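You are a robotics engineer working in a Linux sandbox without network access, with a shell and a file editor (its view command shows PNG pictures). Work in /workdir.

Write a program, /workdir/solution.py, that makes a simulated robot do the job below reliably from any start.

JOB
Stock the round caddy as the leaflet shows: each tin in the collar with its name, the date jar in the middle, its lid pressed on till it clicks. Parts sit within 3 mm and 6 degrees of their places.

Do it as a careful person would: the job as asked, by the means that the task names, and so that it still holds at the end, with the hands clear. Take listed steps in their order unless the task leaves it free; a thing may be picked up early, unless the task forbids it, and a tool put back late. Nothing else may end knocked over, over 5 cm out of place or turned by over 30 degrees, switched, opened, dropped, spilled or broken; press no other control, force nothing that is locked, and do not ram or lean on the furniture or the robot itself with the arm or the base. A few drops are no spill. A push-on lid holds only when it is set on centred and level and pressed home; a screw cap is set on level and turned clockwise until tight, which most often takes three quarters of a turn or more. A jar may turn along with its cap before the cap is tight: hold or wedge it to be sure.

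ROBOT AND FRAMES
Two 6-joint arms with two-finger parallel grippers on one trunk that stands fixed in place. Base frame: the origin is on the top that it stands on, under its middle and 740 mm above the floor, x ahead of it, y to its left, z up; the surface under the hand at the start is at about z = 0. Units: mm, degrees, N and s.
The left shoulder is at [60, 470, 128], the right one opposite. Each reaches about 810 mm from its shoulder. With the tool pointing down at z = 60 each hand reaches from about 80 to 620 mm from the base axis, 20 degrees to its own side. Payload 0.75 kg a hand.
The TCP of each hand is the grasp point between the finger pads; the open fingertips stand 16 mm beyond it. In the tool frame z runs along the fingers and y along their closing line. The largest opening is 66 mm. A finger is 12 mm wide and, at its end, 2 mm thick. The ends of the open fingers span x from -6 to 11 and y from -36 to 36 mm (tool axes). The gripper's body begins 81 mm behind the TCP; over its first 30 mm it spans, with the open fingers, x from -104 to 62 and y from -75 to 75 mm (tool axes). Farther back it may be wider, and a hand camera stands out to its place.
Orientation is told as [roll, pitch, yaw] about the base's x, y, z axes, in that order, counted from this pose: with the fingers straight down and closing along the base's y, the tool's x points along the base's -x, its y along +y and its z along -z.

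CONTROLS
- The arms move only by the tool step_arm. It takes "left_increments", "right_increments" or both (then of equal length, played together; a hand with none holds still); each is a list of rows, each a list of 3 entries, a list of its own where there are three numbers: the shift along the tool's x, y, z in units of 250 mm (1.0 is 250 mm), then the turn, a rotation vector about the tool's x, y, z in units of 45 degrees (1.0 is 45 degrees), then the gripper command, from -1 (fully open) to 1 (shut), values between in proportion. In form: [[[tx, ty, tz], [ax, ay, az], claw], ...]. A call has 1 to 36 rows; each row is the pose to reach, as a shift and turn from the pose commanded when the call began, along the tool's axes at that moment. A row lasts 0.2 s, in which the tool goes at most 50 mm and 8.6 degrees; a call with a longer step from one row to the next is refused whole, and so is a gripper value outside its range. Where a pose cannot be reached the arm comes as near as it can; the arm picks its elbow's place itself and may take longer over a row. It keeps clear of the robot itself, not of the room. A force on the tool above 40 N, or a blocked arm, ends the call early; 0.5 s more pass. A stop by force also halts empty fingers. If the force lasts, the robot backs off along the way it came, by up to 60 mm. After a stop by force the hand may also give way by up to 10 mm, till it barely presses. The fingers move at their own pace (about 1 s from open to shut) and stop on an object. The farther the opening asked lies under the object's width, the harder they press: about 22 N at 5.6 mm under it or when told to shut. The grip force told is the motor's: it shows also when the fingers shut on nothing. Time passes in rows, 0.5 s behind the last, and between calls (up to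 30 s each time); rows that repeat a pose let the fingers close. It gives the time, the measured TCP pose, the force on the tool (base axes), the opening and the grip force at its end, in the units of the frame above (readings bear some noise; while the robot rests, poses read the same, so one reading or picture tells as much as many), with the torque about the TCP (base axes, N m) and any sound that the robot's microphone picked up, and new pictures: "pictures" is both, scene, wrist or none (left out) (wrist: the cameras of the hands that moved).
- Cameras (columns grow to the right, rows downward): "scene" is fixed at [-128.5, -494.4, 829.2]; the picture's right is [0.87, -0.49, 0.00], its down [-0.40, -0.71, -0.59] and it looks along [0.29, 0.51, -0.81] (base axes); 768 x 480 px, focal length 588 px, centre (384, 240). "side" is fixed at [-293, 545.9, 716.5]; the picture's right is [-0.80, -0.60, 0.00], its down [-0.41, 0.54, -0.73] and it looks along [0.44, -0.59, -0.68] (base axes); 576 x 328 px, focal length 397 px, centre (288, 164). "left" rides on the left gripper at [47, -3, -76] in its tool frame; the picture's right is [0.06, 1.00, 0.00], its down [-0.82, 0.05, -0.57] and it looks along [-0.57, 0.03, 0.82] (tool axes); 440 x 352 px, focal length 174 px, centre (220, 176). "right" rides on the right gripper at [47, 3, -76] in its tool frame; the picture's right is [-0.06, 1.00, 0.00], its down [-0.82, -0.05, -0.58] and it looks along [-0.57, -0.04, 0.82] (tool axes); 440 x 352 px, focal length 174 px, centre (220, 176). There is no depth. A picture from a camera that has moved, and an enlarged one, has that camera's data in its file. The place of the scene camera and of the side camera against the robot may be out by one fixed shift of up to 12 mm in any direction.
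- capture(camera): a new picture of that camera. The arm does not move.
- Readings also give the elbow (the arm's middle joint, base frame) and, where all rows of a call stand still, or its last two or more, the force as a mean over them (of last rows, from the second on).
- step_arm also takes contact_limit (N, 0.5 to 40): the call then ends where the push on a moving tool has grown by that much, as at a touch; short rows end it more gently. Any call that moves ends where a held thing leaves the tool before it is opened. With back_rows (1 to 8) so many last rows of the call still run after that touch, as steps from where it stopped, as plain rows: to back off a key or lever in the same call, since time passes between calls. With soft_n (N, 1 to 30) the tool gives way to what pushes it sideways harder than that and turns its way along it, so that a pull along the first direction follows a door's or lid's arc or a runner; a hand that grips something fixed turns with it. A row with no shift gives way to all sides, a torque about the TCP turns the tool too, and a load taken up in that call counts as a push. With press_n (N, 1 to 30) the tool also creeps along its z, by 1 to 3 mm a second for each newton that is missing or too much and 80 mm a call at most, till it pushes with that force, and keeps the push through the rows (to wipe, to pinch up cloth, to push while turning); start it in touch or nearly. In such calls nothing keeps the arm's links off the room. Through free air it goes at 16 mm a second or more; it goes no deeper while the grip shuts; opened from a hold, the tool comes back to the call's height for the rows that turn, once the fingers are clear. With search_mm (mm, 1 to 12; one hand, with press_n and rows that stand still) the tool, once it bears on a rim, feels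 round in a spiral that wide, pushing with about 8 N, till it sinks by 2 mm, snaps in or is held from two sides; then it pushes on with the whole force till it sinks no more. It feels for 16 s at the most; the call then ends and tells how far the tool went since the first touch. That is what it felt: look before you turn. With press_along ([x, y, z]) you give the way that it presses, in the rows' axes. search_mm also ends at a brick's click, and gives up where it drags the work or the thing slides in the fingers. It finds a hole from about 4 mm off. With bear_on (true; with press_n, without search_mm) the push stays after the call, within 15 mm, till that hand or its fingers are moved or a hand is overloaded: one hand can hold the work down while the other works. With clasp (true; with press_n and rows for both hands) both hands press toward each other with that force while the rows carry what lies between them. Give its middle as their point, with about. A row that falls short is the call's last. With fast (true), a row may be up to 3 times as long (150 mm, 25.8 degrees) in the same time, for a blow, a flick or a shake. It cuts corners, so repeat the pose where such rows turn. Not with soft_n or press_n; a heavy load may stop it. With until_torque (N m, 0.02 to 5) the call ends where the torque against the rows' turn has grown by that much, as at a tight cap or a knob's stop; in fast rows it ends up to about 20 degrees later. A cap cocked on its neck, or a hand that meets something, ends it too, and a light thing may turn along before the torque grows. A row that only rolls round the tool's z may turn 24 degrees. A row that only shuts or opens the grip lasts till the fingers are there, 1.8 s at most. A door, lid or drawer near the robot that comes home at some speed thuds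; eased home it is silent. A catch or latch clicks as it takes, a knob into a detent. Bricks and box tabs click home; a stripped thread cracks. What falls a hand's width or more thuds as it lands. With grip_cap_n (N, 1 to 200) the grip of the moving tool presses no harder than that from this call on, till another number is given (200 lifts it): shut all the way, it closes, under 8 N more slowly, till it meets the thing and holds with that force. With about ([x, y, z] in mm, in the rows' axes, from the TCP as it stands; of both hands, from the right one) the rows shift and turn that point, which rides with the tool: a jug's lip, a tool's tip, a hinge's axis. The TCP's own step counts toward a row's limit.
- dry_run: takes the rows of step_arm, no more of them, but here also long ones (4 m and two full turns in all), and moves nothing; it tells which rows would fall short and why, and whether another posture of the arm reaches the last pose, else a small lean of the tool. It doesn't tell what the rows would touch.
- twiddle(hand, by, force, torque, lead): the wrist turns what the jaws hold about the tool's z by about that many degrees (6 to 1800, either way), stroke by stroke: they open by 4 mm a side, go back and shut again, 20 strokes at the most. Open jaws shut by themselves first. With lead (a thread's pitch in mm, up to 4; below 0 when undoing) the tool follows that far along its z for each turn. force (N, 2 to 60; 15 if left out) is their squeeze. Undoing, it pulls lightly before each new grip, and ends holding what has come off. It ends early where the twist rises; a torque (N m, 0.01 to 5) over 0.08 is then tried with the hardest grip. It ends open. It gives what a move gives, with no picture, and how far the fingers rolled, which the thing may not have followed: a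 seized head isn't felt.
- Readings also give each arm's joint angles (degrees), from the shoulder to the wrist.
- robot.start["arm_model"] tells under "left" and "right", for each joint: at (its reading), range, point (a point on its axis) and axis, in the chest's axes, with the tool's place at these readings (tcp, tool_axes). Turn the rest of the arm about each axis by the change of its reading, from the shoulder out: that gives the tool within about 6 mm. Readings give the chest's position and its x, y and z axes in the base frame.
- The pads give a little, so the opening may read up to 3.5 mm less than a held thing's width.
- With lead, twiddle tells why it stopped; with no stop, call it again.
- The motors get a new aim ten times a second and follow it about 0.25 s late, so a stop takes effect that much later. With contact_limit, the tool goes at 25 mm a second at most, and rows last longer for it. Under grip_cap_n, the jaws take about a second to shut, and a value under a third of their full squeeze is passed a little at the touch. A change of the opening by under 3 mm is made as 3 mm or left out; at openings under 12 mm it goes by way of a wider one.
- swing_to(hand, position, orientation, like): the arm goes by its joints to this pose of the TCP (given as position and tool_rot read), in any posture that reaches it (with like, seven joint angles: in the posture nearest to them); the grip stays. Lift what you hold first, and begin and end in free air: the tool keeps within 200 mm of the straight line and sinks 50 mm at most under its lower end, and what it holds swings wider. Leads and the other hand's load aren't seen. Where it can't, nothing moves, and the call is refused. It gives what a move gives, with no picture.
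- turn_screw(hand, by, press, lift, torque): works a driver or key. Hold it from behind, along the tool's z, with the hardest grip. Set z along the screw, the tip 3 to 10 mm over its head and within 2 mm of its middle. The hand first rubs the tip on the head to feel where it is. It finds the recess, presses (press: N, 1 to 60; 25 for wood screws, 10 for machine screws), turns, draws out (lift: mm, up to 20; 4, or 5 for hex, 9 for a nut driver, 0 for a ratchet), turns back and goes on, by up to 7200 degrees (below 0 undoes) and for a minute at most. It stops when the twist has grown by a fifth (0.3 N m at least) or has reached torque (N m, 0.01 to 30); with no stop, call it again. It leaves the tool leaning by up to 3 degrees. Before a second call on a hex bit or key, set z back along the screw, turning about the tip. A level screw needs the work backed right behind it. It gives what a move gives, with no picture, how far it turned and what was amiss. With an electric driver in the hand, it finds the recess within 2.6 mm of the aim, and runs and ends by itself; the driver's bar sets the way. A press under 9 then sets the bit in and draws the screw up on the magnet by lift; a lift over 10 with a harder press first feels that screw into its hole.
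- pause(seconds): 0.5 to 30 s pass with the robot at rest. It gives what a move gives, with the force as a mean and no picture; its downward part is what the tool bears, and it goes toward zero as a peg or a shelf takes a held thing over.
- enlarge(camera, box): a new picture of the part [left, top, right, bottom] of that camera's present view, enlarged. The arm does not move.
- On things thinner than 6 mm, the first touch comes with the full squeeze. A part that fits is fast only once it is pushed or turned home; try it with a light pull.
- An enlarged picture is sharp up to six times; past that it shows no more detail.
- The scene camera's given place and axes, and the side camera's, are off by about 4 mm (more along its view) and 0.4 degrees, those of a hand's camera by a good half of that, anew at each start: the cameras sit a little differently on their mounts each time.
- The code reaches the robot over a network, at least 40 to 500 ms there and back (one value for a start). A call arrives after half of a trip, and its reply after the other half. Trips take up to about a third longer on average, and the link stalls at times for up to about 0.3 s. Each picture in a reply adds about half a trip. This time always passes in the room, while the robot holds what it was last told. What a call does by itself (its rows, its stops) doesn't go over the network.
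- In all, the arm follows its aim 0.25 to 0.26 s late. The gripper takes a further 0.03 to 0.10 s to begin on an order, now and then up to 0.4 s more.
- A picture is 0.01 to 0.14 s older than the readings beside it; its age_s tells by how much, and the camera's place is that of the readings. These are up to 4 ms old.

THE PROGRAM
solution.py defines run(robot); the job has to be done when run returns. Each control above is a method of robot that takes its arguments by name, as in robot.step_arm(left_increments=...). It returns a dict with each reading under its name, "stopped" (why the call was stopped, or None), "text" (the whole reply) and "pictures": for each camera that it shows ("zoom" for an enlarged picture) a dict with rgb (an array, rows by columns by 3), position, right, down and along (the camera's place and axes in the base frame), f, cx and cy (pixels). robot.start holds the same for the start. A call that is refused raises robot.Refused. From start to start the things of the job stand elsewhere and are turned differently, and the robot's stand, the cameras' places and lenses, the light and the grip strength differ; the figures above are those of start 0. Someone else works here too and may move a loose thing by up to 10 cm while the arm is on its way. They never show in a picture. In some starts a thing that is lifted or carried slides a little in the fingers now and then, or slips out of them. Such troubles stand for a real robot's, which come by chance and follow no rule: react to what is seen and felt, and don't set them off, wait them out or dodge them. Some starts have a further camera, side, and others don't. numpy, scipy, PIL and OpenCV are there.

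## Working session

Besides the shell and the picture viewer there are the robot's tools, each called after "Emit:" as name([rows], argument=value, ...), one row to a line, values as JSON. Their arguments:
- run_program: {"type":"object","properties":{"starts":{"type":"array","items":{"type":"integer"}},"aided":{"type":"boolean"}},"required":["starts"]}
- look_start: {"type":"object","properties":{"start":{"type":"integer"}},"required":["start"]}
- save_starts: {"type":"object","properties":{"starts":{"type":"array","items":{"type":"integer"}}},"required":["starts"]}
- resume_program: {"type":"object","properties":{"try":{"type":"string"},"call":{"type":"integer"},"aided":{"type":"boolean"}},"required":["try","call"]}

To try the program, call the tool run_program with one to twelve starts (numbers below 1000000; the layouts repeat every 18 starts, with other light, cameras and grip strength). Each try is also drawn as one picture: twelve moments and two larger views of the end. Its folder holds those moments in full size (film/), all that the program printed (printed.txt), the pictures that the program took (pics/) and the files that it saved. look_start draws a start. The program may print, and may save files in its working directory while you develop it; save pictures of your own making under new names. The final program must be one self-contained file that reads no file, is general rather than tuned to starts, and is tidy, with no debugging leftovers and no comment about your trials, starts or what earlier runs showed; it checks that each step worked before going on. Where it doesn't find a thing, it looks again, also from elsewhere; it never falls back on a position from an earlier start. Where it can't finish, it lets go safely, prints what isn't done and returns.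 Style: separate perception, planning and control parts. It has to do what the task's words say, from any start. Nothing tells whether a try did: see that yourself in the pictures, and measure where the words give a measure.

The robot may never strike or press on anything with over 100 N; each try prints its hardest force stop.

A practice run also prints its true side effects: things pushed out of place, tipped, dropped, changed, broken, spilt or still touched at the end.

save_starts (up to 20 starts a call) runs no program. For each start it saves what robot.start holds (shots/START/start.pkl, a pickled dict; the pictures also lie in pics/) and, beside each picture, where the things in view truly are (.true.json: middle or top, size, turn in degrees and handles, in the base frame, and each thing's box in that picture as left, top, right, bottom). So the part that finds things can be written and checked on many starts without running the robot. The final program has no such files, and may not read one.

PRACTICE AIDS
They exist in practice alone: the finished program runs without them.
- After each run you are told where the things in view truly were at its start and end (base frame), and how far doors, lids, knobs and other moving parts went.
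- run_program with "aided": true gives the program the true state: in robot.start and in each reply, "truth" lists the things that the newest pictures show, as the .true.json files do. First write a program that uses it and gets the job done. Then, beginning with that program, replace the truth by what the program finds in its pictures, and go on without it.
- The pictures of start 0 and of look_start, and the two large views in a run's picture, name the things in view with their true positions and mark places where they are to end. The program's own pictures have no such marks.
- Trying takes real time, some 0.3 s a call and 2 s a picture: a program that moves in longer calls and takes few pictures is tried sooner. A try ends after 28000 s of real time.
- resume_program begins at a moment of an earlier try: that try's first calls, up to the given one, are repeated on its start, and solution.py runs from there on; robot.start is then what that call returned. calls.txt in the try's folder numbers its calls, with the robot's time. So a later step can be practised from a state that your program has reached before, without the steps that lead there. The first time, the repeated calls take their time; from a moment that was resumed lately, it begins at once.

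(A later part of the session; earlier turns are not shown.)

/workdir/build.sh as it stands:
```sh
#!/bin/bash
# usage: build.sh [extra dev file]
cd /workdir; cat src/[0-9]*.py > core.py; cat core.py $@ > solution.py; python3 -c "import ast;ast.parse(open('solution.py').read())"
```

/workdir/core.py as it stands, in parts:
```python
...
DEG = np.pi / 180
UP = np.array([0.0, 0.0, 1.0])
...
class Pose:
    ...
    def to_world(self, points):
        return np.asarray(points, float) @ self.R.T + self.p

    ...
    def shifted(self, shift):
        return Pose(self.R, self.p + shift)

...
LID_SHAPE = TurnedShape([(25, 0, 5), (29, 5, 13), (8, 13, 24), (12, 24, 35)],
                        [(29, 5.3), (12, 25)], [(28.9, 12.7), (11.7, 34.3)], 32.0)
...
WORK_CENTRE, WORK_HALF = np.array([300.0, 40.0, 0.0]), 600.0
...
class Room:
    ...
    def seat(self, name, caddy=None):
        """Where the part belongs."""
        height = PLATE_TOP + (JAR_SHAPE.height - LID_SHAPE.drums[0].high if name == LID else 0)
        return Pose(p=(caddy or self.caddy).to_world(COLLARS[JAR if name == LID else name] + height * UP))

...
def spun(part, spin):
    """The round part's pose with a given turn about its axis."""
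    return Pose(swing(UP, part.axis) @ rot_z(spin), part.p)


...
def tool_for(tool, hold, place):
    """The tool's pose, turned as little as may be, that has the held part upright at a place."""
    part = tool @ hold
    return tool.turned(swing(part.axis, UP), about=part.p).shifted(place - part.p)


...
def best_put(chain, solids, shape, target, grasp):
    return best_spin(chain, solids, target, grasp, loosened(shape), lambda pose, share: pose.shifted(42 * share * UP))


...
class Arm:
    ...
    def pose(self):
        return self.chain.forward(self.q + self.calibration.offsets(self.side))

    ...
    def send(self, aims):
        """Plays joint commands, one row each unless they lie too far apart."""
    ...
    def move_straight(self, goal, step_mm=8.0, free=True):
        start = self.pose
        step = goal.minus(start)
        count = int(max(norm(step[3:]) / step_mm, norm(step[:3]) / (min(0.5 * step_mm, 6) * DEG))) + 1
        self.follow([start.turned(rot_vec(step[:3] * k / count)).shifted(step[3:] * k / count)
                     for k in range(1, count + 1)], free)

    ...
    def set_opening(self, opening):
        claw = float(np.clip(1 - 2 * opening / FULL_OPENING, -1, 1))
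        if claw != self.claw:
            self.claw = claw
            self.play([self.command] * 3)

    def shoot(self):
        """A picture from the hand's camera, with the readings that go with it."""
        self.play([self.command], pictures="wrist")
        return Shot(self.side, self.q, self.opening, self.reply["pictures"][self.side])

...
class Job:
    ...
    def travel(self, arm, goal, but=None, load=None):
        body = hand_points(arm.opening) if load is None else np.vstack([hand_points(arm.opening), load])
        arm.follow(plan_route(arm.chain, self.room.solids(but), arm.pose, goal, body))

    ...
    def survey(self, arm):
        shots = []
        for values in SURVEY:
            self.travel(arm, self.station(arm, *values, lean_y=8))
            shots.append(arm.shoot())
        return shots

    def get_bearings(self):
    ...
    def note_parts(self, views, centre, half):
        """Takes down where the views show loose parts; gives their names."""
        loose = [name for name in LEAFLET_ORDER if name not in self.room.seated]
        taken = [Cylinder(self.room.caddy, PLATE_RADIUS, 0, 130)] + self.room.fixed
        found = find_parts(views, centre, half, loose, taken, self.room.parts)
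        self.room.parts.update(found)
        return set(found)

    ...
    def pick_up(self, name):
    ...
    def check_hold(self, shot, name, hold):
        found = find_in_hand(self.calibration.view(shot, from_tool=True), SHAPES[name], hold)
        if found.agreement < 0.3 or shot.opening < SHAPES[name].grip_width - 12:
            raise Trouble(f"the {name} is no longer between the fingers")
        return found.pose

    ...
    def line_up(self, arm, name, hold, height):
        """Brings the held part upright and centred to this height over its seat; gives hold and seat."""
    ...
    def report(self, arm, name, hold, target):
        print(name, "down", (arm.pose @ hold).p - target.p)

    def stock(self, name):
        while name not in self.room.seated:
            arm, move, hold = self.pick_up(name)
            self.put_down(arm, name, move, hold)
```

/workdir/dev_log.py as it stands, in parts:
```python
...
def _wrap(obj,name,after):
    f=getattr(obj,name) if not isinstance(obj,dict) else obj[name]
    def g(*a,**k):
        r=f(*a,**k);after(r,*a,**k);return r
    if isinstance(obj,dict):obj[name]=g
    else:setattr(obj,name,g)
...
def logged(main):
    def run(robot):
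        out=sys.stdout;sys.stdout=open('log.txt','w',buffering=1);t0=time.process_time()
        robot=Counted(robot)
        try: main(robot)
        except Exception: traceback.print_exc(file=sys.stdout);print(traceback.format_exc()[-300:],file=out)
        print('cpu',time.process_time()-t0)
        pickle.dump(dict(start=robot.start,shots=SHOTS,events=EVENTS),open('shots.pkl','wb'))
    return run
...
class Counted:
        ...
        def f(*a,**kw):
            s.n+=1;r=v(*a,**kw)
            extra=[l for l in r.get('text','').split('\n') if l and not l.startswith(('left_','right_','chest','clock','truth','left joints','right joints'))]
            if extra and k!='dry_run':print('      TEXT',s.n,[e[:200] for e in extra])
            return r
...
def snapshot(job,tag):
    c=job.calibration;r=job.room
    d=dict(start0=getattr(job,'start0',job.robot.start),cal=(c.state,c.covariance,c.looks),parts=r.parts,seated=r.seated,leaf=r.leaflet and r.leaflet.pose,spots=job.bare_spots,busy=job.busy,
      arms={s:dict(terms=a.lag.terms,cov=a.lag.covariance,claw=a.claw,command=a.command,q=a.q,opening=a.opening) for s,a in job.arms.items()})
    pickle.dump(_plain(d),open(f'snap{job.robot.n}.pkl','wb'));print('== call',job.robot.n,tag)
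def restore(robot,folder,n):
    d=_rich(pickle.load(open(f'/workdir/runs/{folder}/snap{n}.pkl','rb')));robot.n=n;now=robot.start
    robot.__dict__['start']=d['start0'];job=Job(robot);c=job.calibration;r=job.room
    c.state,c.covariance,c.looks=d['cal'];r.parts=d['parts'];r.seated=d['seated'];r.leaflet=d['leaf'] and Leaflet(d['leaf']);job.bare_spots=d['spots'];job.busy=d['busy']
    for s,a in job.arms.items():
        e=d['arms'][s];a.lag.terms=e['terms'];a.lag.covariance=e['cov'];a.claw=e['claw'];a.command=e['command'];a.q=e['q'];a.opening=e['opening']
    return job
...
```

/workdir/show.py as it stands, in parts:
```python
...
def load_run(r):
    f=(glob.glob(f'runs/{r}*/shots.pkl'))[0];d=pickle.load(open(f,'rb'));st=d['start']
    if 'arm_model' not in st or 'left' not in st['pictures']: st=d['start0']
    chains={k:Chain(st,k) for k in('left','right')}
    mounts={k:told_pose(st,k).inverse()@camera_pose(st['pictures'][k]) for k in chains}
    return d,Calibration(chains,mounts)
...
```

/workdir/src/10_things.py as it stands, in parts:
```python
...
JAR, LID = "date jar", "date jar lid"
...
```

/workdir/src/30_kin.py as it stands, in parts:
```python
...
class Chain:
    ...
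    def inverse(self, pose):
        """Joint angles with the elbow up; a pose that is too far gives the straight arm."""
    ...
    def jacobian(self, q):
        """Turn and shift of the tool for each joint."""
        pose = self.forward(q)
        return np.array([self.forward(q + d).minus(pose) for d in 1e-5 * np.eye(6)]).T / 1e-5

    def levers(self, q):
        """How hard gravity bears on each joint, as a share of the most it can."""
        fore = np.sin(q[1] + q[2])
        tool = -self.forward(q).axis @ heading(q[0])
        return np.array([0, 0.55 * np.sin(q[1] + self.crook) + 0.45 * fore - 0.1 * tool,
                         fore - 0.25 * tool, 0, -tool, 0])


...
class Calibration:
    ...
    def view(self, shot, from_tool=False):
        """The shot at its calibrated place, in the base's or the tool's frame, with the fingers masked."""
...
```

```bash
cd /workdir; cat >> dev_log.py <<'EOF'
TRACE=[]
def _trace(r,arm,commands,**k):
    TRACE.append(dict(side=arm.side,cmd=arm.chain.inverse(arm.command),q=arm.q,F=np.array(arm.reply[arm.side+'_force']),T=np.array(arm.reply[arm.side+'_ft_torque']),n=len(commands)))
_wrap(Arm,'play',_trace)
EOF
sed -i "s/events=EVENTS)/events=EVENTS,trace=TRACE)/" dev_log.py
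cat > dev_b.py <<'EOF'
def main(robot):
    job=Job(robot);job.get_bearings()
    def tries(f):
        for _ in range(3):
            try: return f()
            except Trouble as t:
                print('TROUBLE',t);arm=job.arms[job.busy];arm.set_opening(66);arm.move_straight(arm.pose.shifted(60*UP))
                job.note_parts([job.calibration.view(s) for s in job.survey(arm)],WORK_CENTRE,(360,600))
    tries(lambda:job.stock(JAR))
    arm,move,hold=tries(lambda:job.pick_up(LID))
    shape,solids=LID_SHAPE,job.room.solids()
    hold=job.check_hold(arm.shoot(),LID,hold);target=job.room.seat(LID)
    cost,spin=best_put(arm.chain,solids,shape,target,hold.inverse())
    job.travel(arm,spun(target.shifted(21*UP),spin)@hold.inverse(),load=hold.to_world(shape.skin))
    hold,target=job.line_up(arm,LID,hold,11)
    arm.move_straight(tool_for(arm.pose,hold,target.p-2*UP),3,free=False)
    job.report(arm,LID,hold,target);arm.shoot()
    snapshot(job,'lid set');pickle.dump((hold.R,hold.p),open('hold.pkl','wb'))
    print(arm.reply['text']);print(arm.reply.keys())
run=logged(main)
EOF
./build.sh dev_log.py dev_b.py
```

```text
(no output)
```

Emit:
run_program(starts=[18,21,30], aided=true)

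```text
start 18: the program ran to its end; ended at 337 s after 121 calls; force stops 0; side effects: caddy lid is still touched; picture: runs/014_start18/film.png
truly, at the start (base frame, mm): round caddy middle [209.0, -1.0, 16.0], turned -89.0 degrees; walnut tin middle [59.0, -209.0, 28.0], turned -58.0 degrees; sesame tin middle [317.0, 193.0, 33.0], turned -33.0 degrees; coconut tin middle [94.0, 336.0, 33.0], turned -124.0 degrees; cardamom tin middle [57.0, -288.0, 28.0], turned 98.0 degrees; ghee tin middle [70.0, 217.0, 31.0], turned -13.0 degrees; pumpkin seed tin middle [151.0, -208.0, 33.0], turned -156.0 degrees; cashew tin middle [261.0, 294.0, 33.0], turned 72.0 degrees; pistachio tin middle [183.0, 362.0, 30.0], turned -23.0 degrees; date jar middle [301.0, -224.0, 43.0], turned -113.0 degrees; date jar lid middle [226.0, -324.0, 28.0], turned 32.0 degrees; leaflet middle [480.0, -75.0, 133.0], turned -92.0 degrees; tin board middle [205.0, 265.0, 5.0], turned -90.0 degrees; jar board middle [205.0, -265.0, 5.0], turned -90.0 degrees
truly, at the end (base frame, mm): round caddy middle [209.0, -1.0, 16.0], turned -89.0 degrees; walnut tin middle [59.0, -209.0, 28.0], turned -58.0 degrees; sesame tin middle [317.0, 193.0, 33.0], turned -33.0 degrees; coconut tin middle [94.0, 336.0, 33.0], turned -124.0 degrees; cardamom tin middle [57.0, -288.0, 28.0], turned 98.0 degrees; ghee tin middle [70.0, 217.0, 31.0], turned -13.0 degrees; pumpkin seed tin middle [151.0, -208.0, 33.0], turned -156.0 degrees; cashew tin middle [261.0, 294.0, 33.0], turned 72.0 degrees; pistachio tin middle [183.0, 362.0, 30.0], turned -23.0 degrees; date jar middle [208.0, -2.0, 53.0], turned -83.0 degrees; date jar lid middle [208.0, -1.0, 98.0], turned 59.0 degrees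; leaflet middle [480.0, -75.0, 133.0], turned -92.0 degrees; jar board middle [205.0, -265.0, 5.0], turned -90.0 degrees; tin board middle [205.0, 265.0, 5.0], turned -90.0 degrees

start 21: the program ran to its end; ended at 262 s after 100 calls; force stops 0; side effects: caddy lid is still touched; picture: runs/014_start21/film.png
truly, at the start (base frame, mm): round caddy middle [319.0, 11.0, 16.0], turned 174.0 degrees; walnut tin middle [152.0, -194.0, 27.0], turned -131.0 degrees; sesame tin middle [441.0, 286.0, 30.0], turned 50.0 degrees; coconut tin middle [144.0, 331.0, 23.0], turned 57.0 degrees; cardamom tin middle [263.0, -372.0, 28.0], turned 44.0 degrees; ghee tin middle [229.0, 251.0, 33.0], turned -6.0 degrees; pumpkin seed tin middle [260.0, -209.0, 33.0], turned -144.0 degrees; cashew tin middle [281.0, 327.0, 33.0], turned 2.0 degrees; pistachio tin middle [296.0, 232.0, 33.0], turned -90.0 degrees; date jar middle [378.0, -223.0, 43.0], turned 149.0 degrees; date jar lid middle [360.0, -310.0, 28.0], turned 90.0 degrees; jar board middle [305.0, -265.0, 5.0], turned -90.0 degrees; tin board middle [305.0, 265.0, 5.0], turned -90.0 degrees; leaflet middle [589.0, 83.0, 133.0], turned -90.0 degrees
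truly, at the end (base frame, mm): round caddy middle [319.0, 11.0, 16.0], turned 174.0 degrees; walnut tin middle [152.0, -194.0, 27.0], turned -131.0 degrees; sesame tin middle [441.0, 286.0, 30.0], turned 50.0 degrees; coconut tin middle [144.0, 331.0, 23.0], turned 57.0 degrees; cardamom tin middle [263.0, -372.0, 28.0], turned 44.0 degrees; ghee tin middle [229.0, 251.0, 33.0], turned -6.0 degrees; pumpkin seed tin middle [260.0, -209.0, 33.0], turned -144.0 degrees; cashew tin middle [281.0, 327.0, 33.0], turned 2.0 degrees; pistachio tin middle [296.0, 232.0, 33.0], turned -90.0 degrees; date jar middle [320.0, 12.0, 53.0], turned 172.0 degrees; date jar lid middle [320.0, 12.0, 98.0], turned 120.0 degrees; leaflet middle [589.0, 83.0, 133.0], turned -90.0 degrees; tin board middle [305.0, 265.0, 5.0], turned -90.0 degrees; jar board middle [305.0, -265.0, 5.0], turned -90.0 degrees

start 30: the program ran to its end; ended at 394 s after 142 calls; force stops 1, the hardest at 40 N; side effects: caddy lid is still touched; picture: runs/014_start30/film.png
truly, at the start (base frame, mm): round caddy middle [352.0, 160.0, 16.0], turned -92.0 degrees; walnut tin middle [272.0, -61.0, 33.0], turned 105.0 degrees; sesame tin middle [495.0, 381.0, 29.0], turned 150.0 degrees; coconut tin middle [230.0, 538.0, 23.0], turned -144.0 degrees; cardamom tin middle [264.0, -246.0, 23.0], turned 5.0 degrees; ghee tin middle [252.0, 386.0, 33.0], turned -67.0 degrees; pumpkin seed tin middle [359.0, -54.0, 33.0], turned 138.0 degrees; cashew tin middle [369.0, 476.0, 33.0], turned -37.0 degrees; pistachio tin middle [377.0, 386.0, 33.0], turned 5.0 degrees; date jar middle [477.0, -115.0, 43.0], turned 133.0 degrees; date jar lid middle [362.0, -174.0, 28.0], turned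 -95.0 degrees; jar board middle [355.0, -115.0, 5.0], turned -90.0 degrees; tin board middle [355.0, 415.0, 5.0], turned -90.0 degrees; leaflet middle [640.0, 166.0, 133.0], turned -91.0 degrees
truly, at the end (base frame, mm): round caddy middle [352.0, 160.0, 16.0], turned -92.0 degrees; walnut tin middle [272.0, -61.0, 33.0], turned 105.0 degrees; sesame tin middle [495.0, 381.0, 29.0], turned 150.0 degrees; coconut tin middle [230.0, 538.0, 23.0], turned -144.0 degrees; cardamom tin middle [264.0, -246.0, 23.0], turned 5.0 degrees; ghee tin middle [252.0, 386.0, 33.0], turned -67.0 degrees; pumpkin seed tin middle [359.0, -54.0, 33.0], turned 138.0 degrees; cashew tin middle [369.0, 476.0, 33.0], turned -37.0 degrees; pistachio tin middle [377.0, 386.0, 33.0], turned 5.0 degrees; date jar middle [353.0, 160.0, 53.0], turned -160.0 degrees; date jar lid middle [370.0, 110.0, 118.0], turned -94.0 degrees; tin board middle [355.0, 415.0, 5.0], turned -90.0 degrees; jar board middle [355.0, -115.0, 5.0], turned -90.0 degrees; leaflet middle [640.0, 166.0, 133.0], turned -91.0 degrees
 line 1225, in play
    raise Trouble(f"the {self.side} arm stopped: {self.reply['stopped']}")
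<run_path>.Trouble: the right arm stopped: stopped in row 20 (right hand): the force on the tool passed its limit at 40 N (the readings are from after the stop); the commanded pose is now the measured one
```

```bash
cd /workdir; for s in 18 30; do echo == $s; sed -n '/== call/,$p' runs/014_start$s/log.txt | cut -c1-260 | tail -75; done
```

```text
== 18
      shot 30 right t=213 [ 299.3 -225.1   83.3] open 56.8
        in hand 0.57 [-2.1 -0.2 60.6] [-0.4 -0.2]
      shot 31 right t=219 [210.1  -1.3 106.7] open 56.8
        in hand 0.60 [-2.  -0.6 60.5] [-0.4  0.1]
        caddy 0.78 n=333 [-0.1  0.2 -0. ] [-0.  0. -0.] at [210.7   1.7] 0.6
          straight [209.6  -0.5  98.4] err [ 0.8  0.2 -0.2] [-0.   0.2 -0.1] F [1.3, 9.4, 0.3]
          straight [209.6  -0.5  98.4] err [ 0.3 -1.  -2.3] [-0.2 -0.   0.1] F [1.6, 4.7, -2.8]
          straight [209.6  -0.5  98.4] err [-0.1 -0.2  0.7] [-0.1 -0.   0.1] F [1.1, 2.1, -2.0]
      shot 32 right t=227 [209.4  -0.7  99.1] open 56.8
        in hand 0.57 [-1.8 -0.3 60.4] [-0.6  0. ]
        caddy 0.78 n=323 [-0.1  0.  -0. ] [0.  0.1 0. ] at [210.7   1.7] 0.7
          straight [209.8  -0.5  78.4] err [0.2 0.2 1. ] [ 0.1  0.2 -0. ] F [0.2, -0.3, -1.5]
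date jar down [ 0.1  0.2 -1. ]
          straight [210.1  -0.2 121.6] err [0.2 0.7 1. ] [0.3 0.  0.1] F [2.9, 10.6, 2.1]
  plan date jar lid right 0.0 tilt 0 final from [ 224.3 -324.     8.8] 0
      shot 33 right t=243 [ 224.7 -323.6  116.6] open 43.7
        parts date jar lid [ 224.7 -322.2   10.2] 0
          straight [ 224.7 -322.2   76.2] err [-0.5  0.1  1.6] [ 0.2 -0.1  0.2] F [-3.2, -1.9, -3.3]
      shot 34 right t=247 [ 224.2 -322.1   77.7] open 43.7
TROUBLE the date jar lid is not before the fingers
          straight [ 224.4 -321.9  137.9] err [ 0.3 -0.2  1. ] [ 0.2 -0.2 -0.1] F [1.3, 1.0, -0.8]
      shot 35 right t=258 [257.6 -99.6 215. ] open 65.8
      shot 36 right t=264 [ 396.5 -187.9  215.1] open 65.8
      shot 37 right t=269 [ 447.3 -365.6  214.1] open 65.8
      shot 38 right t=274 [ 344.7 -410.3  216. ] open 65.8
      shot 39 right t=280 [ 270.4 -258.3  213.7] open 65.8
      shot 40 right t=285 [ 129.6 -188.6  215.7] open 65.8
      shot 41 right t=290 [  96.3 -298.4  215.7] open 65.8
      shot 42 right t=295 [ 197.4 -363.4  213.7] open 65.8
      shot 43 right t=300 [ 233.8 -482.4  218.3] open 65.8
        parts pumpkin seed [ 151.4 -206.3   10. ] 0 sesame [318.8 198.    8.8] 0 walnut [  64.1 -207.3    3.9] 14 ghee [ 77.6 230.1   5.7] 21 cashew [263.6 304.1   8.9] 0 pistachio [184.2 358.7   8.1] 23 cardamom [  53.3 -284.6   -1.4] 0 coconut [ 95.5 337.3  
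  plan date jar lid right 0.0 tilt 0 final from [ 255.6 -243.7    0.8] 0
      shot 44 right t=310 [ 255.4 -242.   107.7] open 43.7
        parts pumpkin seed [ 150.4 -205.9    8.2] 0 date jar lid [ 259.2 -246.1    8.9] 0
          straight [ 259.2 -246.1   74.9] err [0.6 0.2 0.4] [ 0.   0.  -0.1] F [-0.6, -1.9, -0.8]
      shot 45 right t=314 [ 259.8 -245.8   75.4] open 43.7
          straight [ 258.5 -246.7   40.1] err [-0.2  0.3  0.2] [ 0.1 -0.  -0. ] F [-2.3, -3.5, -1.2]
          straight [ 258.7 -246.4   58.4] err [ 2.   0.9 -0.5] [-0.   0.1  0.2] F [4.6, 5.5, -0.3]
      shot 46 right t=323 [ 260.7 -245.5   57.9] open 23.9
        in hand 0.47 [-0.5 -0.5 31.4] [-0.2 -0.1]
      shot 47 right t=329 [209.7   1.7 133.1] open 23.9
        in hand 0.44 [-0.3 -0.9 31.2] [-0.1 -0. ]
        caddy 0.81 n=404 [ 0.1 -0.  -0. ] [ 0.1  0.  -0. ] at [210.8   1.7] 0.7
          straight [209.9   1.4 123.2] err [-0.2  0.1 -0.3] [ 0.1  0.  -0. ] F [4.1, 14.7, 3.9]
      shot 48 right t=333 [209.7   1.4 122.8] open 23.9
        in hand 0.41 [-0.5 -1.2 31.1] [ 0.1 -0.1]
        caddy 0.79 n=404 [ 0.   0.  -0.1] [ 0.  0. -0.] at [210.9   1.7] 0.6
          straight [209.6   1.7 110. ] err [-0.1  0.1  1.3] [ 0.1  0.1 -0. ] F [3.1, 12.7, 5.3]
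date jar lid down [-0.1  0.2 -0.7]
      shot 49 right t=336 [209.6   1.8 111.3] open 23.9
== call 121 lid set
clock: 336.4
left_position: [281.6, 521.8, 215.5]
left_tool_rot: [-2.2, 1.0, 17.6]
left_force: [-0.2, 0.4, 0.3]
left_mean force: [0.25, 0.02, -0.07]
left_ft_torque: [-0.03, -0.04, -0.02]
left_gripper_width: 66.0
left_grip_force: 0.1
left_joint angles: [-15.1, -24.3, 0.0, 116.4, 2.2, 88.8, 2.4]
left_elbow: [-7.0, 452.0, 426.1]
right_position: [210.2, 4.8, 111.8]
right_tool_rot: [-3.9, -0.6, 78.8]
right_force: [3.0, 12.3, 4.7]
right_mean force: [2.88, 11.99, 4.88]
right_ft_torque: [-0.33, 0.07, -0.03]
right_gripper_width: 23.9
right_grip_force: 32.2
right_joint angles: [74.0, 29.3, 0.0, 70.2, -3.9, 79.6, -4.2]
right_elbow: [115.0, -279.0, 361.0]
right joints allow a turn about the tool's z of: [180.0, -170.0]
chest position: [-0.0, -0.1, 127.9]
chest axes: [[1.0, 0.0, 0.0], [0.0, 1.0, 0.0], [0.0, 0.0, 1.0]]
dict_keys(['stopped', 'text', 'clock', 'left_position', 'left_tool_rot', 'left_force', 'left_mean force', 'left_ft_torque', 'left_gripper_width', 'left_grip_force', 'left_joint angles', 'left_elbow', 'right_position', 'right_tool_rot', 'right_force', 'right_me
cpu 16.774183715
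== 30
          straight [179.3   9.   91. ] err [-0.7 -0.4 -5.2] [-0.5  0.1  0.2] F [2.0, 9.0, -1.2]
  plan date jar left 0.0 tilt 0 final from [180.  10.   0.] 0
      shot 46 left t=332 [178.1   9.5 128.9] open 66.0
        parts date jar [178.3   8.5  -0.2] 0
          straight [178.3   8.5  89.8] err [ 1.  -1.8  2.5] [-0.3  0.   0.1] F [0.7, -7.0, 1.0]
          straight [178.3   8.5  89.8] err [ 0.6 -0.7  0.4] [-0.2  0.1 -0. ] F [0.9, -2.6, -0.4]
      shot 47 left t=337 [178.9   7.8  90.1] open 66.0
          straight [178.    8.7  55. ] err [-0.5 -0.   0.9] [-0.   0.1 -0.1] F [-1.1, 1.2, -0.7]
          straight [177.5   8.6  73.8] err [ 0.6 -0.2 -6. ] [ 0.6  0.1 -0. ] F [3.7, -13.4, -0.9]
      shot 48 left t=345 [178.    8.3  67.9] open 56.5
        in hand 0.54 [-0.4 -0.  57.9] [0.2 0. ]
      shot 49 left t=351 [350.8 157.7 106.6] open 56.5
        in hand 0.56 [-0.5  0.2 58.1] [0.2 0.1]
        caddy 0.79 n=341 [0.2 0.1 0. ] [-0. -0.  0.] at [351.2 157.4] -1.9
          straight [350.9 157.5  96.1] err [ 0.1  0.4 -0.6] [-0.1 -0.   0.1] F [-1.5, 3.1, -3.8]
      shot 50 left t=354 [351.1 157.9  95.7] open 56.5
        in hand 0.57 [-0.4 -0.  58.2] [0.1 0.2]
        caddy 0.78 n=353 [ 0.1  0.  -0. ] [-0. -0. -0.] at [351.3 157.5] -1.9
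          straight [350.9 157.6  76.2] err [ 0.6 -0.2  0.3] [-0.2  0.   0.1] F [1.1, -0.7, -1.1]
date jar down [ 0.6 -0.4 -1.7]
          straight [351.4 157.4 118.6] err [0.2 0.6 1.4] [-0.3 -0.1 -0.1] F [1.3, -1.5, -1.7]
  plan date jar lid right 5.0 tilt 0 [180.   0.   0.] from [ 359.2 -176.4   10.4] 0
      shot 51 right t=378 [ 359.5 -176.4  119.3] open 43.8
        parts date jar lid [ 360.2 -176.5   10.6] 0
          straight [ 360.2 -176.5   76.6] err [-0.3 -0.6  0.4] [-0.  -0.1  0. ] F [-2.0, -0.8, -1.0]
      shot 52 right t=382 [ 360. -177.   77.] open 43.8
          straight [ 360.7 -176.6   42.9] err [ 0.5 -0.9  0.5] [-0.1  0.   0. ] F [-1.3, -2.3, 0.4]
          straight [ 360.9 -175.9   62.3] err [-1.8 -2.2 -4.5] [-0.4  0.4  0.1] F [-7.4, -6.0, -5.8]
      shot 53 right t=390 [ 359.2 -178.    58.1] open 23.8
        in hand 0.50 [ 0.  -0.6 33.1] [-0.2  0.1]
      TEXT 142 ['stops so far: 1, the hardest at 40 N', 'stopped in row 20 (right hand): the force on the tool passed its limit at 40 N (the readings are from after the stop); the commanded pose is now the measured one']
      STOP clock: 394.3
left_position: [283.7, 538.4, 216.7]
left_tool_rot: [4.4, -0.6, 11.6]
left_force: [-1.2, 0.2, -0.2]
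left_ft_torque: [-0.01, -0.12, 0.0]
left_gripper_width: 63.6
left_grip_force: 0.0
left_joint angles: [-13.2, -24.2, 0.0, 116.2, -4.4, 87.3, -1.5]
left_elbow: [-7.0, 454.0, 426.0]
right_position: [367.1, 106.7, 124.8]
right_tool_rot: [3.8, -24.6, 47.4]
right_force: [9.8, 18.4, 4.8]
right_ft_torque: [0.36, -0.03, -0.01]
right_gripper_width: 23.8
right_grip_force: 32.8
right_joint angles: [62.8, 51.9, 0.0, 30.4, -2.8, 73.0, 14.8]
right_elbow: [184.9, -227.0, 266.1]
right joints allow a turn about the tool's z of: [160.0, -190.0]
chest position: [0.1, 0.2, 127.9]
chest axes: [[1.0, 0.0, 0.0], [0.0, 1.0, 0.0], [0.0, 0.0, 1.0]]
stops so far: 1, the hardest at 40 N
stopped in row 20 (right hand): the force on the tool passed its limit at 40 N (the readings are from after the stop); the commanded pose is now the measured one
Traceback (most recent call last):
  File "solution.py", line 1546, in run
    try: main(robot)
         ~~~~^^^^^^^
  File "solution.py", line 1604, in main
    job.travel(arm,spun(target.shifted(21*UP),spin)@hold.inverse(),load=hold.to_world(shape.skin))
    ~~~~~~~~~~^^^^^^^^^^^^^^^^^^^^^^^^^^^^^^^^^^^^^^^^^^^^^^^^^^^^^^^^^^^^^^^^^^^^^^^^^^^^^^^^^^^^
  File "solution.py", line 1312, in travel
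    arm.follow(plan_route(arm.chain, self.room.solids(but), arm.pose, goal, body))
    ~~~~~~~~~~^^^^^^^^^^^^^^^^^^^^^^^^^^^^^^^^^^^^^^^^^^^^^^^^^^^^^^^^^^^^^^^^^^^^
  File "solution.py", line 1251, in follow
    self.send(aims + [driven] * 3 + [self.aim(goal, 0 * ways)])
    ~~~~~~~~~^^^^^^^^^^^^^^^^^^^^^^^^^^^^^^^^^^^^^^^^^^^^^^^^^^
  File "solution.py", line 1236, in send
    self.play(commands[1:])
    ~~~~~~~~~^^^^^^^^^^^^^^
  File "solution.py", line 1513, in g
    r=f(*a,**k);after(r,*a,**k);return r
  File "solution.py", line 1225, in play
    raise Trouble(f"the {self.side} arm stopped: {self.reply['stopped']}")
<run_path>.Trouble: the right arm stopped: stopped in row 20 (right hand): the force on the tool passed its limit at 40 N (the readings are from after the stop); the commanded pose is now the measured one
cpu 22.508405921
```

```bash
cd /workdir; cat > t_stiff.py <<'EOF'
from show import *
for r in ('014_start18','014_start21','014_start30'):
    d,cal=load_run(r)
    for side in('left','right'):
        ch=cal.chains[side];T=[t for t in d['trace'] if t['side']==side]
        if len(T)<12: continue
        tau=np.array([ch.jacobian(t['q']).T@np.r_[t['T']*1000,t['F']] for t in T])/1000
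        e=np.array([t['q']-t['cmd'] for t in T]);lev=np.array([ch.levers(t['q']) for t in T])
        out=[]
        for j in range(6):
            A=np.c_[e[:,j],np.ones(len(T)),lev[:,j]];c=np.linalg.lstsq(A,tau[:,j],rcond=None)[0];out.append('%.1f(%.2f/%.2f)'%(c[0],(A@c-tau[:,j]).std(),tau[:,j].std()))
        print(r,side,len(T),*out)
EOF
python3 t_stiff.py
```

```text
014_start18 left 30 24.8(0.29/0.29) -184.0(1.02/1.18) 514.4(2.04/2.90) 25.9(0.15/0.15) 35.3(1.46/1.51) 8.3(0.03/0.03)
014_start18 right 86 13.1(0.25/0.25) -19.6(0.83/0.83) 283.4(1.63/1.91) 9.7(0.15/0.15) -3.4(0.91/0.91) 2.1(0.03/0.03)
014_start21 left 30 36.8(0.31/0.32) 91.2(0.58/0.81) 117.5(1.57/1.70) 32.1(0.16/0.17) 100.7(0.76/0.83) 7.7(0.03/0.03)
014_start21 right 66 45.9(0.33/0.34) -48.6(1.29/1.32) 386.9(1.92/2.44) -4.7(0.17/0.17) -20.0(1.47/1.50) 3.2(0.04/0.04)
014_start30 left 47 27.6(0.32/0.32) -24.8(0.69/0.71) 412.2(1.35/1.78) -64.9(0.19/0.20) 187.4(0.81/0.91) 2.4(0.04/0.04)
014_start30 right 88 33.6(0.27/0.27) 86.7(1.28/1.35) 389.6(1.90/2.33) 11.9(0.14/0.14) 79.0(1.36/1.37) 2.0(0.03/0.03)
```

```bash
cd /workdir; cat > dev_b.py <<'EOF'
def main(robot):
    lid=[t for t in robot.start['truth']['things'] if t['name']=='date jar lid'][0] if isinstance(robot.start['truth'],dict) else [t for t in robot.start['truth'] if t['name']=='date jar lid'][0]
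    folder,n=('014_start18',121) if lid['centre'][0]<250 else ('014_start21',100)
    job=restore(robot,folder,n);arm=job.arms[job.busy];s=arm.side
    def show(r):
        t=r['truth'];t=t['things'] if isinstance(t,dict) else t
        print(r[s+'_position'],r[s+'_tool_rot'],'F',r[s+'_force'],r[s+'_ft_torque'],r[s+'_gripper_width'],[(x['name'],x['centre'],x['tilt']) for x in t if 'date' in x['name'] or 'caddy' in x['name']],[k for k in r if not k.startswith(('left','right','chest'))])
    for n in (5,10,15,20,25,30,30):
        r=robot.step_arm(**{s+'_increments':[[[0,0,0],[0,0,0],1.0]]*15},press_n=n,pictures='wrist');print('press',n);show(r)
run=logged(main)
EOF
./build.sh dev_log.py dev_b.py
```

```text
(no output)
```

Emit:
resume_program(try="014_start18", call=121, aided=true)

```text
start 18: the program ran to its end; ended at 362 s after 7 calls; force stops 1, the hardest at 43 N; side effects: caddy lid is still touched; picture: runs/015_start18/film.png
truly, at the start (base frame, mm): round caddy middle [209.0, -1.0, 16.0], turned -89.0 degrees; walnut tin middle [59.0, -209.0, 28.0], turned -58.0 degrees; sesame tin middle [317.0, 193.0, 33.0], turned -33.0 degrees; coconut tin middle [94.0, 336.0, 33.0], turned -124.0 degrees; cardamom tin middle [57.0, -288.0, 28.0], turned 98.0 degrees; ghee tin middle [70.0, 217.0, 31.0], turned -13.0 degrees; pumpkin seed tin middle [151.0, -208.0, 33.0], turned -156.0 degrees; cashew tin middle [261.0, 294.0, 33.0], turned 72.0 degrees; pistachio tin middle [183.0, 362.0, 30.0], turned -23.0 degrees; date jar middle [301.0, -224.0, 43.0], turned -113.0 degrees; date jar lid middle [226.0, -324.0, 28.0], turned 32.0 degrees; leaflet middle [480.0, -75.0, 133.0], turned -92.0 degrees; tin board middle [205.0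, 265.0, 5.0], turned -90.0 degrees; jar board middle [205.0, -265.0, 5.0], turned -90.0 degrees
truly, at the end (base frame, mm): round caddy middle [209.0, -1.0, 16.0], turned -89.0 degrees; walnut tin middle [59.0, -209.0, 28.0], turned -58.0 degrees; sesame tin middle [317.0, 193.0, 33.0], turned -33.0 degrees; coconut tin middle [94.0, 336.0, 33.0], turned -124.0 degrees; cardamom tin middle [57.0, -288.0, 28.0], turned 98.0 degrees; ghee tin middle [70.0, 217.0, 31.0], turned -13.0 degrees; pumpkin seed tin middle [151.0, -208.0, 33.0], turned -156.0 degrees; cashew tin middle [261.0, 294.0, 33.0], turned 72.0 degrees; pistachio tin middle [183.0, 362.0, 30.0], turned -23.0 degrees; date jar middle [209.0, 0.0, 53.0], turned -82.0 degrees; date jar lid middle [209.0, 0.0, 97.0], turned 59.0 degrees; leaflet middle [480.0, -75.0, 133.0], turned -92.0 degrees; jar board middle [205.0, -265.0, 5.0], turned -90.0 degrees; tin board middle [205.0, 265.0, 5.0], turned -90.0 degrees
```

```bash
cd /workdir; cat $(ls -d runs/015*)/log.txt
```

```text
press 5
[211.0, 6.2, 111.6] [-4.0, -1.5, 78.9] F [3.1, 11.9, 9.8] [-0.16, 0.1, -0.05] 23.9 [('round caddy', [209.0, -1.0, 16.0], 0), ('date jar', [209.0, 0.0, 53.0], 0), ('date jar lid', [209.0, 1.0, 98.0], 0)] ['stopped', 'text', 'clock', 'truth', 'pictures']
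      TEXT 123 ['heard: snap']
press 10
[210.8, 6.1, 110.6] [-4.0, -2.0, 79.0] F [1.7, 10.7, 16.8] [-0.53, 0.27, -0.01] 23.9 [('round caddy', [209.0, -1.0, 16.0], 0), ('date jar', [209.0, 0.0, 53.0], 0), ('date jar lid', [209.0, 0.0, 97.0], 0)] ['stopped', 'text', 'clock', 'heard', 'truth', 'pictures']
press 15
[210.9, 6.2, 110.7] [-4.0, -2.5, 79.0] F [0.4, 4.2, 19.9] [-0.62, 0.29, -0.03] 23.9 [('round caddy', [209.0, -1.0, 16.0], 0), ('date jar', [209.0, 0.0, 53.0], 1), ('date jar lid', [209.0, 1.0, 97.0], 1)] ['stopped', 'text', 'clock', 'truth', 'pictures']
press 20
[210.9, 6.0, 110.7] [-4.0, -3.0, 79.1] F [-0.7, 3.0, 26.2] [-0.79, 0.37, -0.06] 23.9 [('round caddy', [209.0, -1.0, 16.0], 0), ('date jar', [209.0, 0.0, 53.0], 0), ('date jar lid', [209.0, 0.0, 97.0], 0)] ['stopped', 'text', 'clock', 'truth', 'pictures']
press 25
[210.8, 6.1, 110.7] [-4.0, -3.4, 79.1] F [-4.1, -4.2, 29.7] [-0.92, 0.47, -0.06] 23.9 [('round caddy', [209.0, -1.0, 16.0], 0), ('date jar', [209.0, 0.0, 53.0], 0), ('date jar lid', [209.0, 0.0, 97.0], 0)] ['stopped', 'text', 'clock', 'truth', 'pictures']
press 30
[210.8, 6.5, 110.8] [-4.0, -3.7, 79.2] F [-2.4, 1.0, 36.6] [-1.08, 0.52, -0.03] 23.9 [('round caddy', [209.0, -1.0, 16.0], 0), ('date jar', [209.0, 0.0, 53.0], 1), ('date jar lid', [209.0, 1.0, 97.0], 1)] ['stopped', 'text', 'clock', 'truth', 'pictures']
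      TEXT 128 ['stops so far: 1, the hardest at 43 N', 'stopped in row 9 (right hand): the force on the tool passed its limit at 43 N (the readings are from after the stop); the commanded pose is now the measured one']
press 30
[211.0, 6.0, 110.8] [-4.0, -3.7, 79.2] F [-1.6, -3.3, 0.6] [0.19, -0.19, 0.01] 23.9 [('round caddy', [209.0, -1.0, 16.0], 0), ('date jar', [209.0, 0.0, 53.0], 1), ('date jar lid', [209.0, 0.0, 97.0], 1)] ['stopped', 'text', 'clock', 'stops so far', 'stopped in row 9 (right hand)', 'truth', 'pictures']
cpu 0.06507848599999999
```

```bash
cd /workdir; cat > dev_b.py <<'EOF'
def things(r):
    t=r['truth'];return t['things'] if isinstance(t,dict) else t
def main(robot):
    lid=[t for t in things(robot.start) if t['name']=='date jar lid'][0]
    folder,n=('014_start18',121) if lid['centre'][0]<250 else ('014_start21',100)
    job=restore(robot,folder,n);arm=job.arms[job.busy];s=arm.side
    def show(r):
        print(r[s+'_position'],r[s+'_tool_rot'],'F',r[s+'_force'],r[s+'_ft_torque'],r[s+'_gripper_width'],[(x['name'],x['centre'],x['tilt']) for x in things(r) if 'date' in x['name']])
    c0=arm.command;q0=arm.q.copy();qc0=arm.chain.inverse(c0)
    K=np.array([90,90,90,10,10,10.])*1000;J=arm.chain.jacobian(q0);rec=[]
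    for f in (0,4,8,12,16,20,24,28,32,36,0):
        dq=J.T@np.array([0,0,0,0,0,-f])/K
        arm.send([qc0+dq]*4);arm.shoot();r=arm.reply;print('press',f);show(r)
        tau=J.T@np.r_[np.array(r[s+'_ft_torque'])*1000,r[s+'_force']]/1000;e=arm.q-qc0-dq;rec.append((tau,e))
        print('    tau',np.round(tau,2).tolist(),'e',np.round(e/DEG,2).tolist())
    tau,e=map(np.array,zip(*rec));print([round(np.polyfit(e[:,j],tau[:,j],1)[0],1) for j in range(6)])
run=logged(main)
EOF
./build.sh dev_log.py dev_b.py
```

```text
(no output)
```

Emit:
resume_program(try="014_start18", call=121, aided=true)

```text
start 18: the program ran to its end; ended at 345 s after 7 calls; force stops 1, the hardest at 40 N; side effects: caddy lid is still touched; picture: runs/016_start18/film.png
truly, at the start (base frame, mm): round caddy middle [209.0, -1.0, 16.0], turned -89.0 degrees; walnut tin middle [59.0, -209.0, 28.0], turned -58.0 degrees; sesame tin middle [317.0, 193.0, 33.0], turned -33.0 degrees; coconut tin middle [94.0, 336.0, 33.0], turned -124.0 degrees; cardamom tin middle [57.0, -288.0, 28.0], turned 98.0 degrees; ghee tin middle [70.0, 217.0, 31.0], turned -13.0 degrees; pumpkin seed tin middle [151.0, -208.0, 33.0], turned -156.0 degrees; cashew tin middle [261.0, 294.0, 33.0], turned 72.0 degrees; pistachio tin middle [183.0, 362.0, 30.0], turned -23.0 degrees; date jar middle [301.0, -224.0, 43.0], turned -113.0 degrees; date jar lid middle [226.0, -324.0, 28.0], turned 32.0 degrees; leaflet middle [480.0, -75.0, 133.0], turned -92.0 degrees; tin board middle [205.0, 265.0, 5.0], turned -90.0 degrees; jar board middle [205.0, -265.0, 5.0], turned -90.0 degrees
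truly, at the end (base frame, mm): round caddy middle [209.0, -1.0, 16.0], turned -89.0 degrees; walnut tin middle [59.0, -209.0, 28.0], turned -58.0 degrees; sesame tin middle [317.0, 193.0, 33.0], turned -33.0 degrees; coconut tin middle [94.0, 336.0, 33.0], turned -124.0 degrees; cardamom tin middle [57.0, -288.0, 28.0], turned 98.0 degrees; ghee tin middle [70.0, 217.0, 31.0], turned -13.0 degrees; pumpkin seed tin middle [151.0, -208.0, 33.0], turned -156.0 degrees; cashew tin middle [261.0, 294.0, 33.0], turned 72.0 degrees; pistachio tin middle [183.0, 362.0, 30.0], turned -23.0 degrees; date jar middle [208.0, -2.0, 53.0], turned -83.0 degrees; date jar lid middle [208.0, -2.0, 97.0], turned 59.0 degrees; leaflet middle [480.0, -75.0, 133.0], turned -92.0 degrees; jar board middle [205.0, -265.0, 5.0], turned -90.0 degrees; tin board middle [205.0, 265.0, 5.0], turned -90.0 degrees
, line 1225, in play
    raise Trouble(f"the {self.side} arm stopped: {self.reply['stopped']}")
<run_path>.Trouble: the right arm stopped: stopped in row 4 (right hand): the force on the tool passed its limit at 40 N (the readings are from after the stop); the commanded pose is now the measured one
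```

Emit:
resume_program(try="014_start21", call=100, aided=true)

```text
start 21: the program ran to its end; ended at 270 s after 7 calls; force stops 1, the hardest at 40 N; side effects: caddy lid is still touched; picture: runs/017_start21/film.png
truly, at the start (base frame, mm): round caddy middle [319.0, 11.0, 16.0], turned 174.0 degrees; walnut tin middle [152.0, -194.0, 27.0], turned -131.0 degrees; sesame tin middle [441.0, 286.0, 30.0], turned 50.0 degrees; coconut tin middle [144.0, 331.0, 23.0], turned 57.0 degrees; cardamom tin middle [263.0, -372.0, 28.0], turned 44.0 degrees; ghee tin middle [229.0, 251.0, 33.0], turned -6.0 degrees; pumpkin seed tin middle [260.0, -209.0, 33.0], turned -144.0 degrees; cashew tin middle [281.0, 327.0, 33.0], turned 2.0 degrees; pistachio tin middle [296.0, 232.0, 33.0], turned -90.0 degrees; date jar middle [378.0, -223.0, 43.0], turned 149.0 degrees; date jar lid middle [360.0, -310.0, 28.0], turned 90.0 degrees; jar board middle [305.0, -265.0, 5.0], turned -90.0 degrees; tin board middle [305.0, 265.0, 5.0], turned -90.0 degrees; leaflet middle [589.0, 83.0, 133.0], turned -90.0 degrees
truly, at the end (base frame, mm): round caddy middle [319.0, 11.0, 16.0], turned 174.0 degrees; walnut tin middle [152.0, -194.0, 27.0], turned -131.0 degrees; sesame tin middle [441.0, 286.0, 30.0], turned 50.0 degrees; coconut tin middle [144.0, 331.0, 23.0], turned 57.0 degrees; cardamom tin middle [263.0, -372.0, 28.0], turned 44.0 degrees; ghee tin middle [229.0, 251.0, 33.0], turned -6.0 degrees; pumpkin seed tin middle [260.0, -209.0, 33.0], turned -144.0 degrees; cashew tin middle [281.0, 327.0, 33.0], turned 2.0 degrees; pistachio tin middle [296.0, 232.0, 33.0], turned -90.0 degrees; date jar middle [318.0, 10.0, 54.0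], turned 172.0 degrees; date jar lid middle [317.0, 8.0, 98.0], turned 121.0 degrees; leaflet middle [589.0, 83.0, 133.0], turned -90.0 degrees; tin board middle [305.0, 265.0, 5.0], turned -90.0 degrees; jar board middle [305.0, -265.0, 5.0], turned -90.0 degrees
, line 1225, in play
    raise Trouble(f"the {self.side} arm stopped: {self.reply['stopped']}")
<run_path>.Trouble: the right arm stopped: stopped in row 4 (right hand): the force on the tool passed its limit at 40 N (the readings are from after the stop); the commanded pose is now the measured one
```

```bash
cd /workdir; cat runs/016*/log.txt runs/017*/log.txt | grep -v "      shot" | cut -c1-220
```

```text
press 0
[210.3, 4.4, 111.7] [-3.9, -0.6, 78.8] F [0.8, 4.6, 1.1] [-0.21, 0.12, -0.06] 23.9 [('date jar', [208.0, -2.0, 53.0], 0), ('date jar lid', [209.0, -1.0, 98.0], 0)]
    tau [0.25, -0.39, -1.25, 0.14, -0.69, 0.05] e [0.06, 1.39, 0.26, -0.01, 0.12, 0.18]
press 4
[209.9, 4.2, 111.4] [-3.8, -0.6, 78.8] F [2.7, 10.1, 13.5] [0.02, -0.03, -0.06] 23.9 [('date jar', [208.0, -2.0, 53.0], 0), ('date jar lid', [208.0, -1.0, 98.0], 0)]
    tau [0.17, -6.92, -6.66, -0.18, -2.15, 0.06] e [0.06, 0.08, -0.37, -0.21, -0.03, 0.17]
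      TEXT 126 ['heard: snap']
press 8
[210.0, 4.1, 110.6] [-3.8, -0.6, 78.8] F [6.0, 14.8, 22.6] [-0.29, 0.25, -0.06] 23.9 [('date jar', [208.0, -2.0, 53.0], 0), ('date jar lid', [208.0, -2.0, 97.0], 0)]
    tau [-0.69, -11.16, -10.36, -0.49, -2.89, 0.04] e [0.04, -1.18, -1.0, -0.51, -0.24, 0.16]
      TEXT 128 ['stops so far: 1, the hardest at 40 N', 'stopped in row 4 (right hand): the force on the tool passed its limit at 40 N (the readings are from after the stop); the commanded pose is now the measured one']
      STOP clock: 345.3
left_position: [282.0, 522.0, 215.3]
left_tool_rot: [-2.2, 1.0, 17.6]
left_force: [-0.3, 0.8, -0.2]
left_mean force: [-0.06, -0.33, -0.29]
left_ft_torque: [-0.03, 0.0, -0.02]
left_gripper_width: 66.0
left_grip_force: 0.1
left_joint angles: [-15.1, -24.3, 0.0, 116.4, 2.2, 88.8, 2.4]
left_elbow: [-7.0, 452.0, 425.9]
right_position: [210.3, 3.9, 110.2]
right_tool_rot: [-3.4, -0.6, 78.6]
right_force: [-0.4, -4.2, -1.3]
right_mean force: [6.52, 18.57, 31.65]
right_ft_torque: [0.06, -0.16, -0.04]
right_gripper_width: 23.9
right_grip_force: 31.5
right_joint angles: [73.7, 29.1, 0.0, 70.7, -3.4, 79.3, -4.3]
right_elbow: [114.9, -280.1, 361.0]
right joints allow a turn about the tool's z of: [180.0, -170.0]
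chest position: [-0.0, -0.1, 127.9]
chest axes: [[1.0, 0.0, 0.0], [0.0, 1.0, 0.0], [0.0, 0.0, 1.0]]
stops so far: 1, the hardest at 40 N
stopped in row 4 (right hand): the force on the tool passed its limit at 40 N (the readings are from after the stop); the commanded pose is now the measured one
Traceback (most recent call last):
  File "solution.py", line 1546, in run
    try: main(robot)
         ~~~~^^^^^^^
  File "solution.py", line 1603, in main
    arm.send([qc0+dq]*4);arm.shoot();r=arm.reply;print('press',f);show(r)
    ~~~~~~~~^^^^^^^^^^^^
  File "solution.py", line 1236, in send
    self.play(commands[1:])
    ~~~~~~~~~^^^^^^^^^^^^^^
  File "solution.py", line 1513, in g
    r=f(*a,**k);after(r,*a,**k);return r
  File "solution.py", line 1225, in play
    raise Trouble(f"the {self.side} arm stopped: {self.reply['stopped']}")
<run_path>.Trouble: the right arm stopped: stopped in row 4 (right hand): the force on the tool passed its limit at 40 N (the readings are from after the stop); the commanded pose is now the measured one
cpu 0.04143091500000001
press 0
[324.5, 5.3, 112.8] [0.1, -8.0, 61.0] F [8.0, 14.0, 3.4] [-0.3, 0.08, 0.01] 24.6 [('date jar', [320.0, 12.0, 53.0], 0), ('date jar lid', [320.0, 12.0, 98.0], 0)]
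    tau [-0.09, -1.79, -4.51, -0.11, -2.98, -0.02] e [-0.06, 1.6, 0.12, 0.1, -0.02, -0.14]
press 4
[323.9, 4.3, 112.9] [0.0, -7.7, 61.0] F [8.7, 14.5, 12.0] [0.38, -0.14, -0.01] 24.6 [('date jar', [320.0, 11.0, 53.0], 0), ('date jar lid', [319.0, 11.0, 98.0], 0)]
    tau [-0.31, -7.18, -8.19, -0.03, -4.08, 0.02] e [-0.02, 0.18, -0.69, -0.01, -0.34, -0.07]
      TEXT 105 ['heard: snap']
press 8
[322.4, 1.9, 111.8] [-0.1, -7.3, 61.0] F [11.1, 19.8, 21.1] [0.36, -0.37, 0.01] 24.6 [('date jar', [318.0, 10.0, 54.0], 1), ('date jar lid', [318.0, 9.0, 97.0], 1)]
    tau [-0.02, -12.31, -12.59, -0.15, -5.57, -0.03] e [0.04, -1.53, -0.79, -0.11, -0.99, 0.01]
      TEXT 107 ['stops so far: 1, the hardest at 40 N', 'stopped in row 4 (right hand): the force on the tool passed its limit at 40 N (the readings are from after the stop); the commanded pose is now the measured one']
      STOP clock: 270.1
left_position: [271.5, 522.0, 216.2]
left_tool_rot: [-1.3, 2.3, 13.5]
left_force: [-0.3, -0.7, -0.3]
left_mean force: [0.08, 0.64, -0.44]
left_ft_torque: [0.0, -0.01, -0.04]
left_gripper_width: 66.1
left_grip_force: 0.1
left_joint angles: [-14.9, -25.2, 0.0, 116.9, 1.2, 90.7, -1.4]
left_elbow: [-11.2, 451.0, 425.0]
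right_position: [321.7, 1.0, 111.8]
right_tool_rot: [0.0, -7.1, 61.0]
right_force: [0.5, 0.6, 0.2]
right_mean force: [8.9, 16.82, 29.79]
right_ft_torque: [0.03, 0.2, 0.02]
right_gripper_width: 24.6
right_grip_force: 23.8
right_joint angles: [60.9, 33.8, 0.0, 62.8, 0.0, 76.4, -0.1]
right_elbow: [164.9, -280.9, 344.1]
right joints allow a turn about the tool's z of: [170.0, -170.0]
chest position: [-0.0, -0.1, 128.0]
chest axes: [[1.0, 0.0, 0.0], [0.0, 1.0, 0.0], [0.0, 0.0, 1.0]]
stops so far: 1, the hardest at 40 N
stopped in row 4 (right hand): the force on the tool passed its limit at 40 N (the readings are from after the stop); the commanded pose is now the measured one
Traceback (most recent call last):
  File "solution.py", line 1546, in run
    try: main(robot)
         ~~~~^^^^^^^
  File "solution.py", line 1603, in main
    arm.send([qc0+dq]*4);arm.shoot();r=arm.reply;print('press',f);show(r)
    ~~~~~~~~^^^^^^^^^^^^
  File "solution.py", line 1236, in send
    self.play(commands[1:])
    ~~~~~~~~~^^^^^^^^^^^^^^
  File "solution.py", line 1513, in g
    r=f(*a,**k);after(r,*a,**k);return r
  File "solution.py", line 1225, in play
    raise Trouble(f"the {self.side} arm stopped: {self.reply['stopped']}")
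<run_path>.Trouble: the right arm stopped: stopped in row 4 (right hand): the force on the tool passed its limit at 40 N (the readings are from after the stop); the commanded pose is now the measured one
cpu 0.04250144699999997
```

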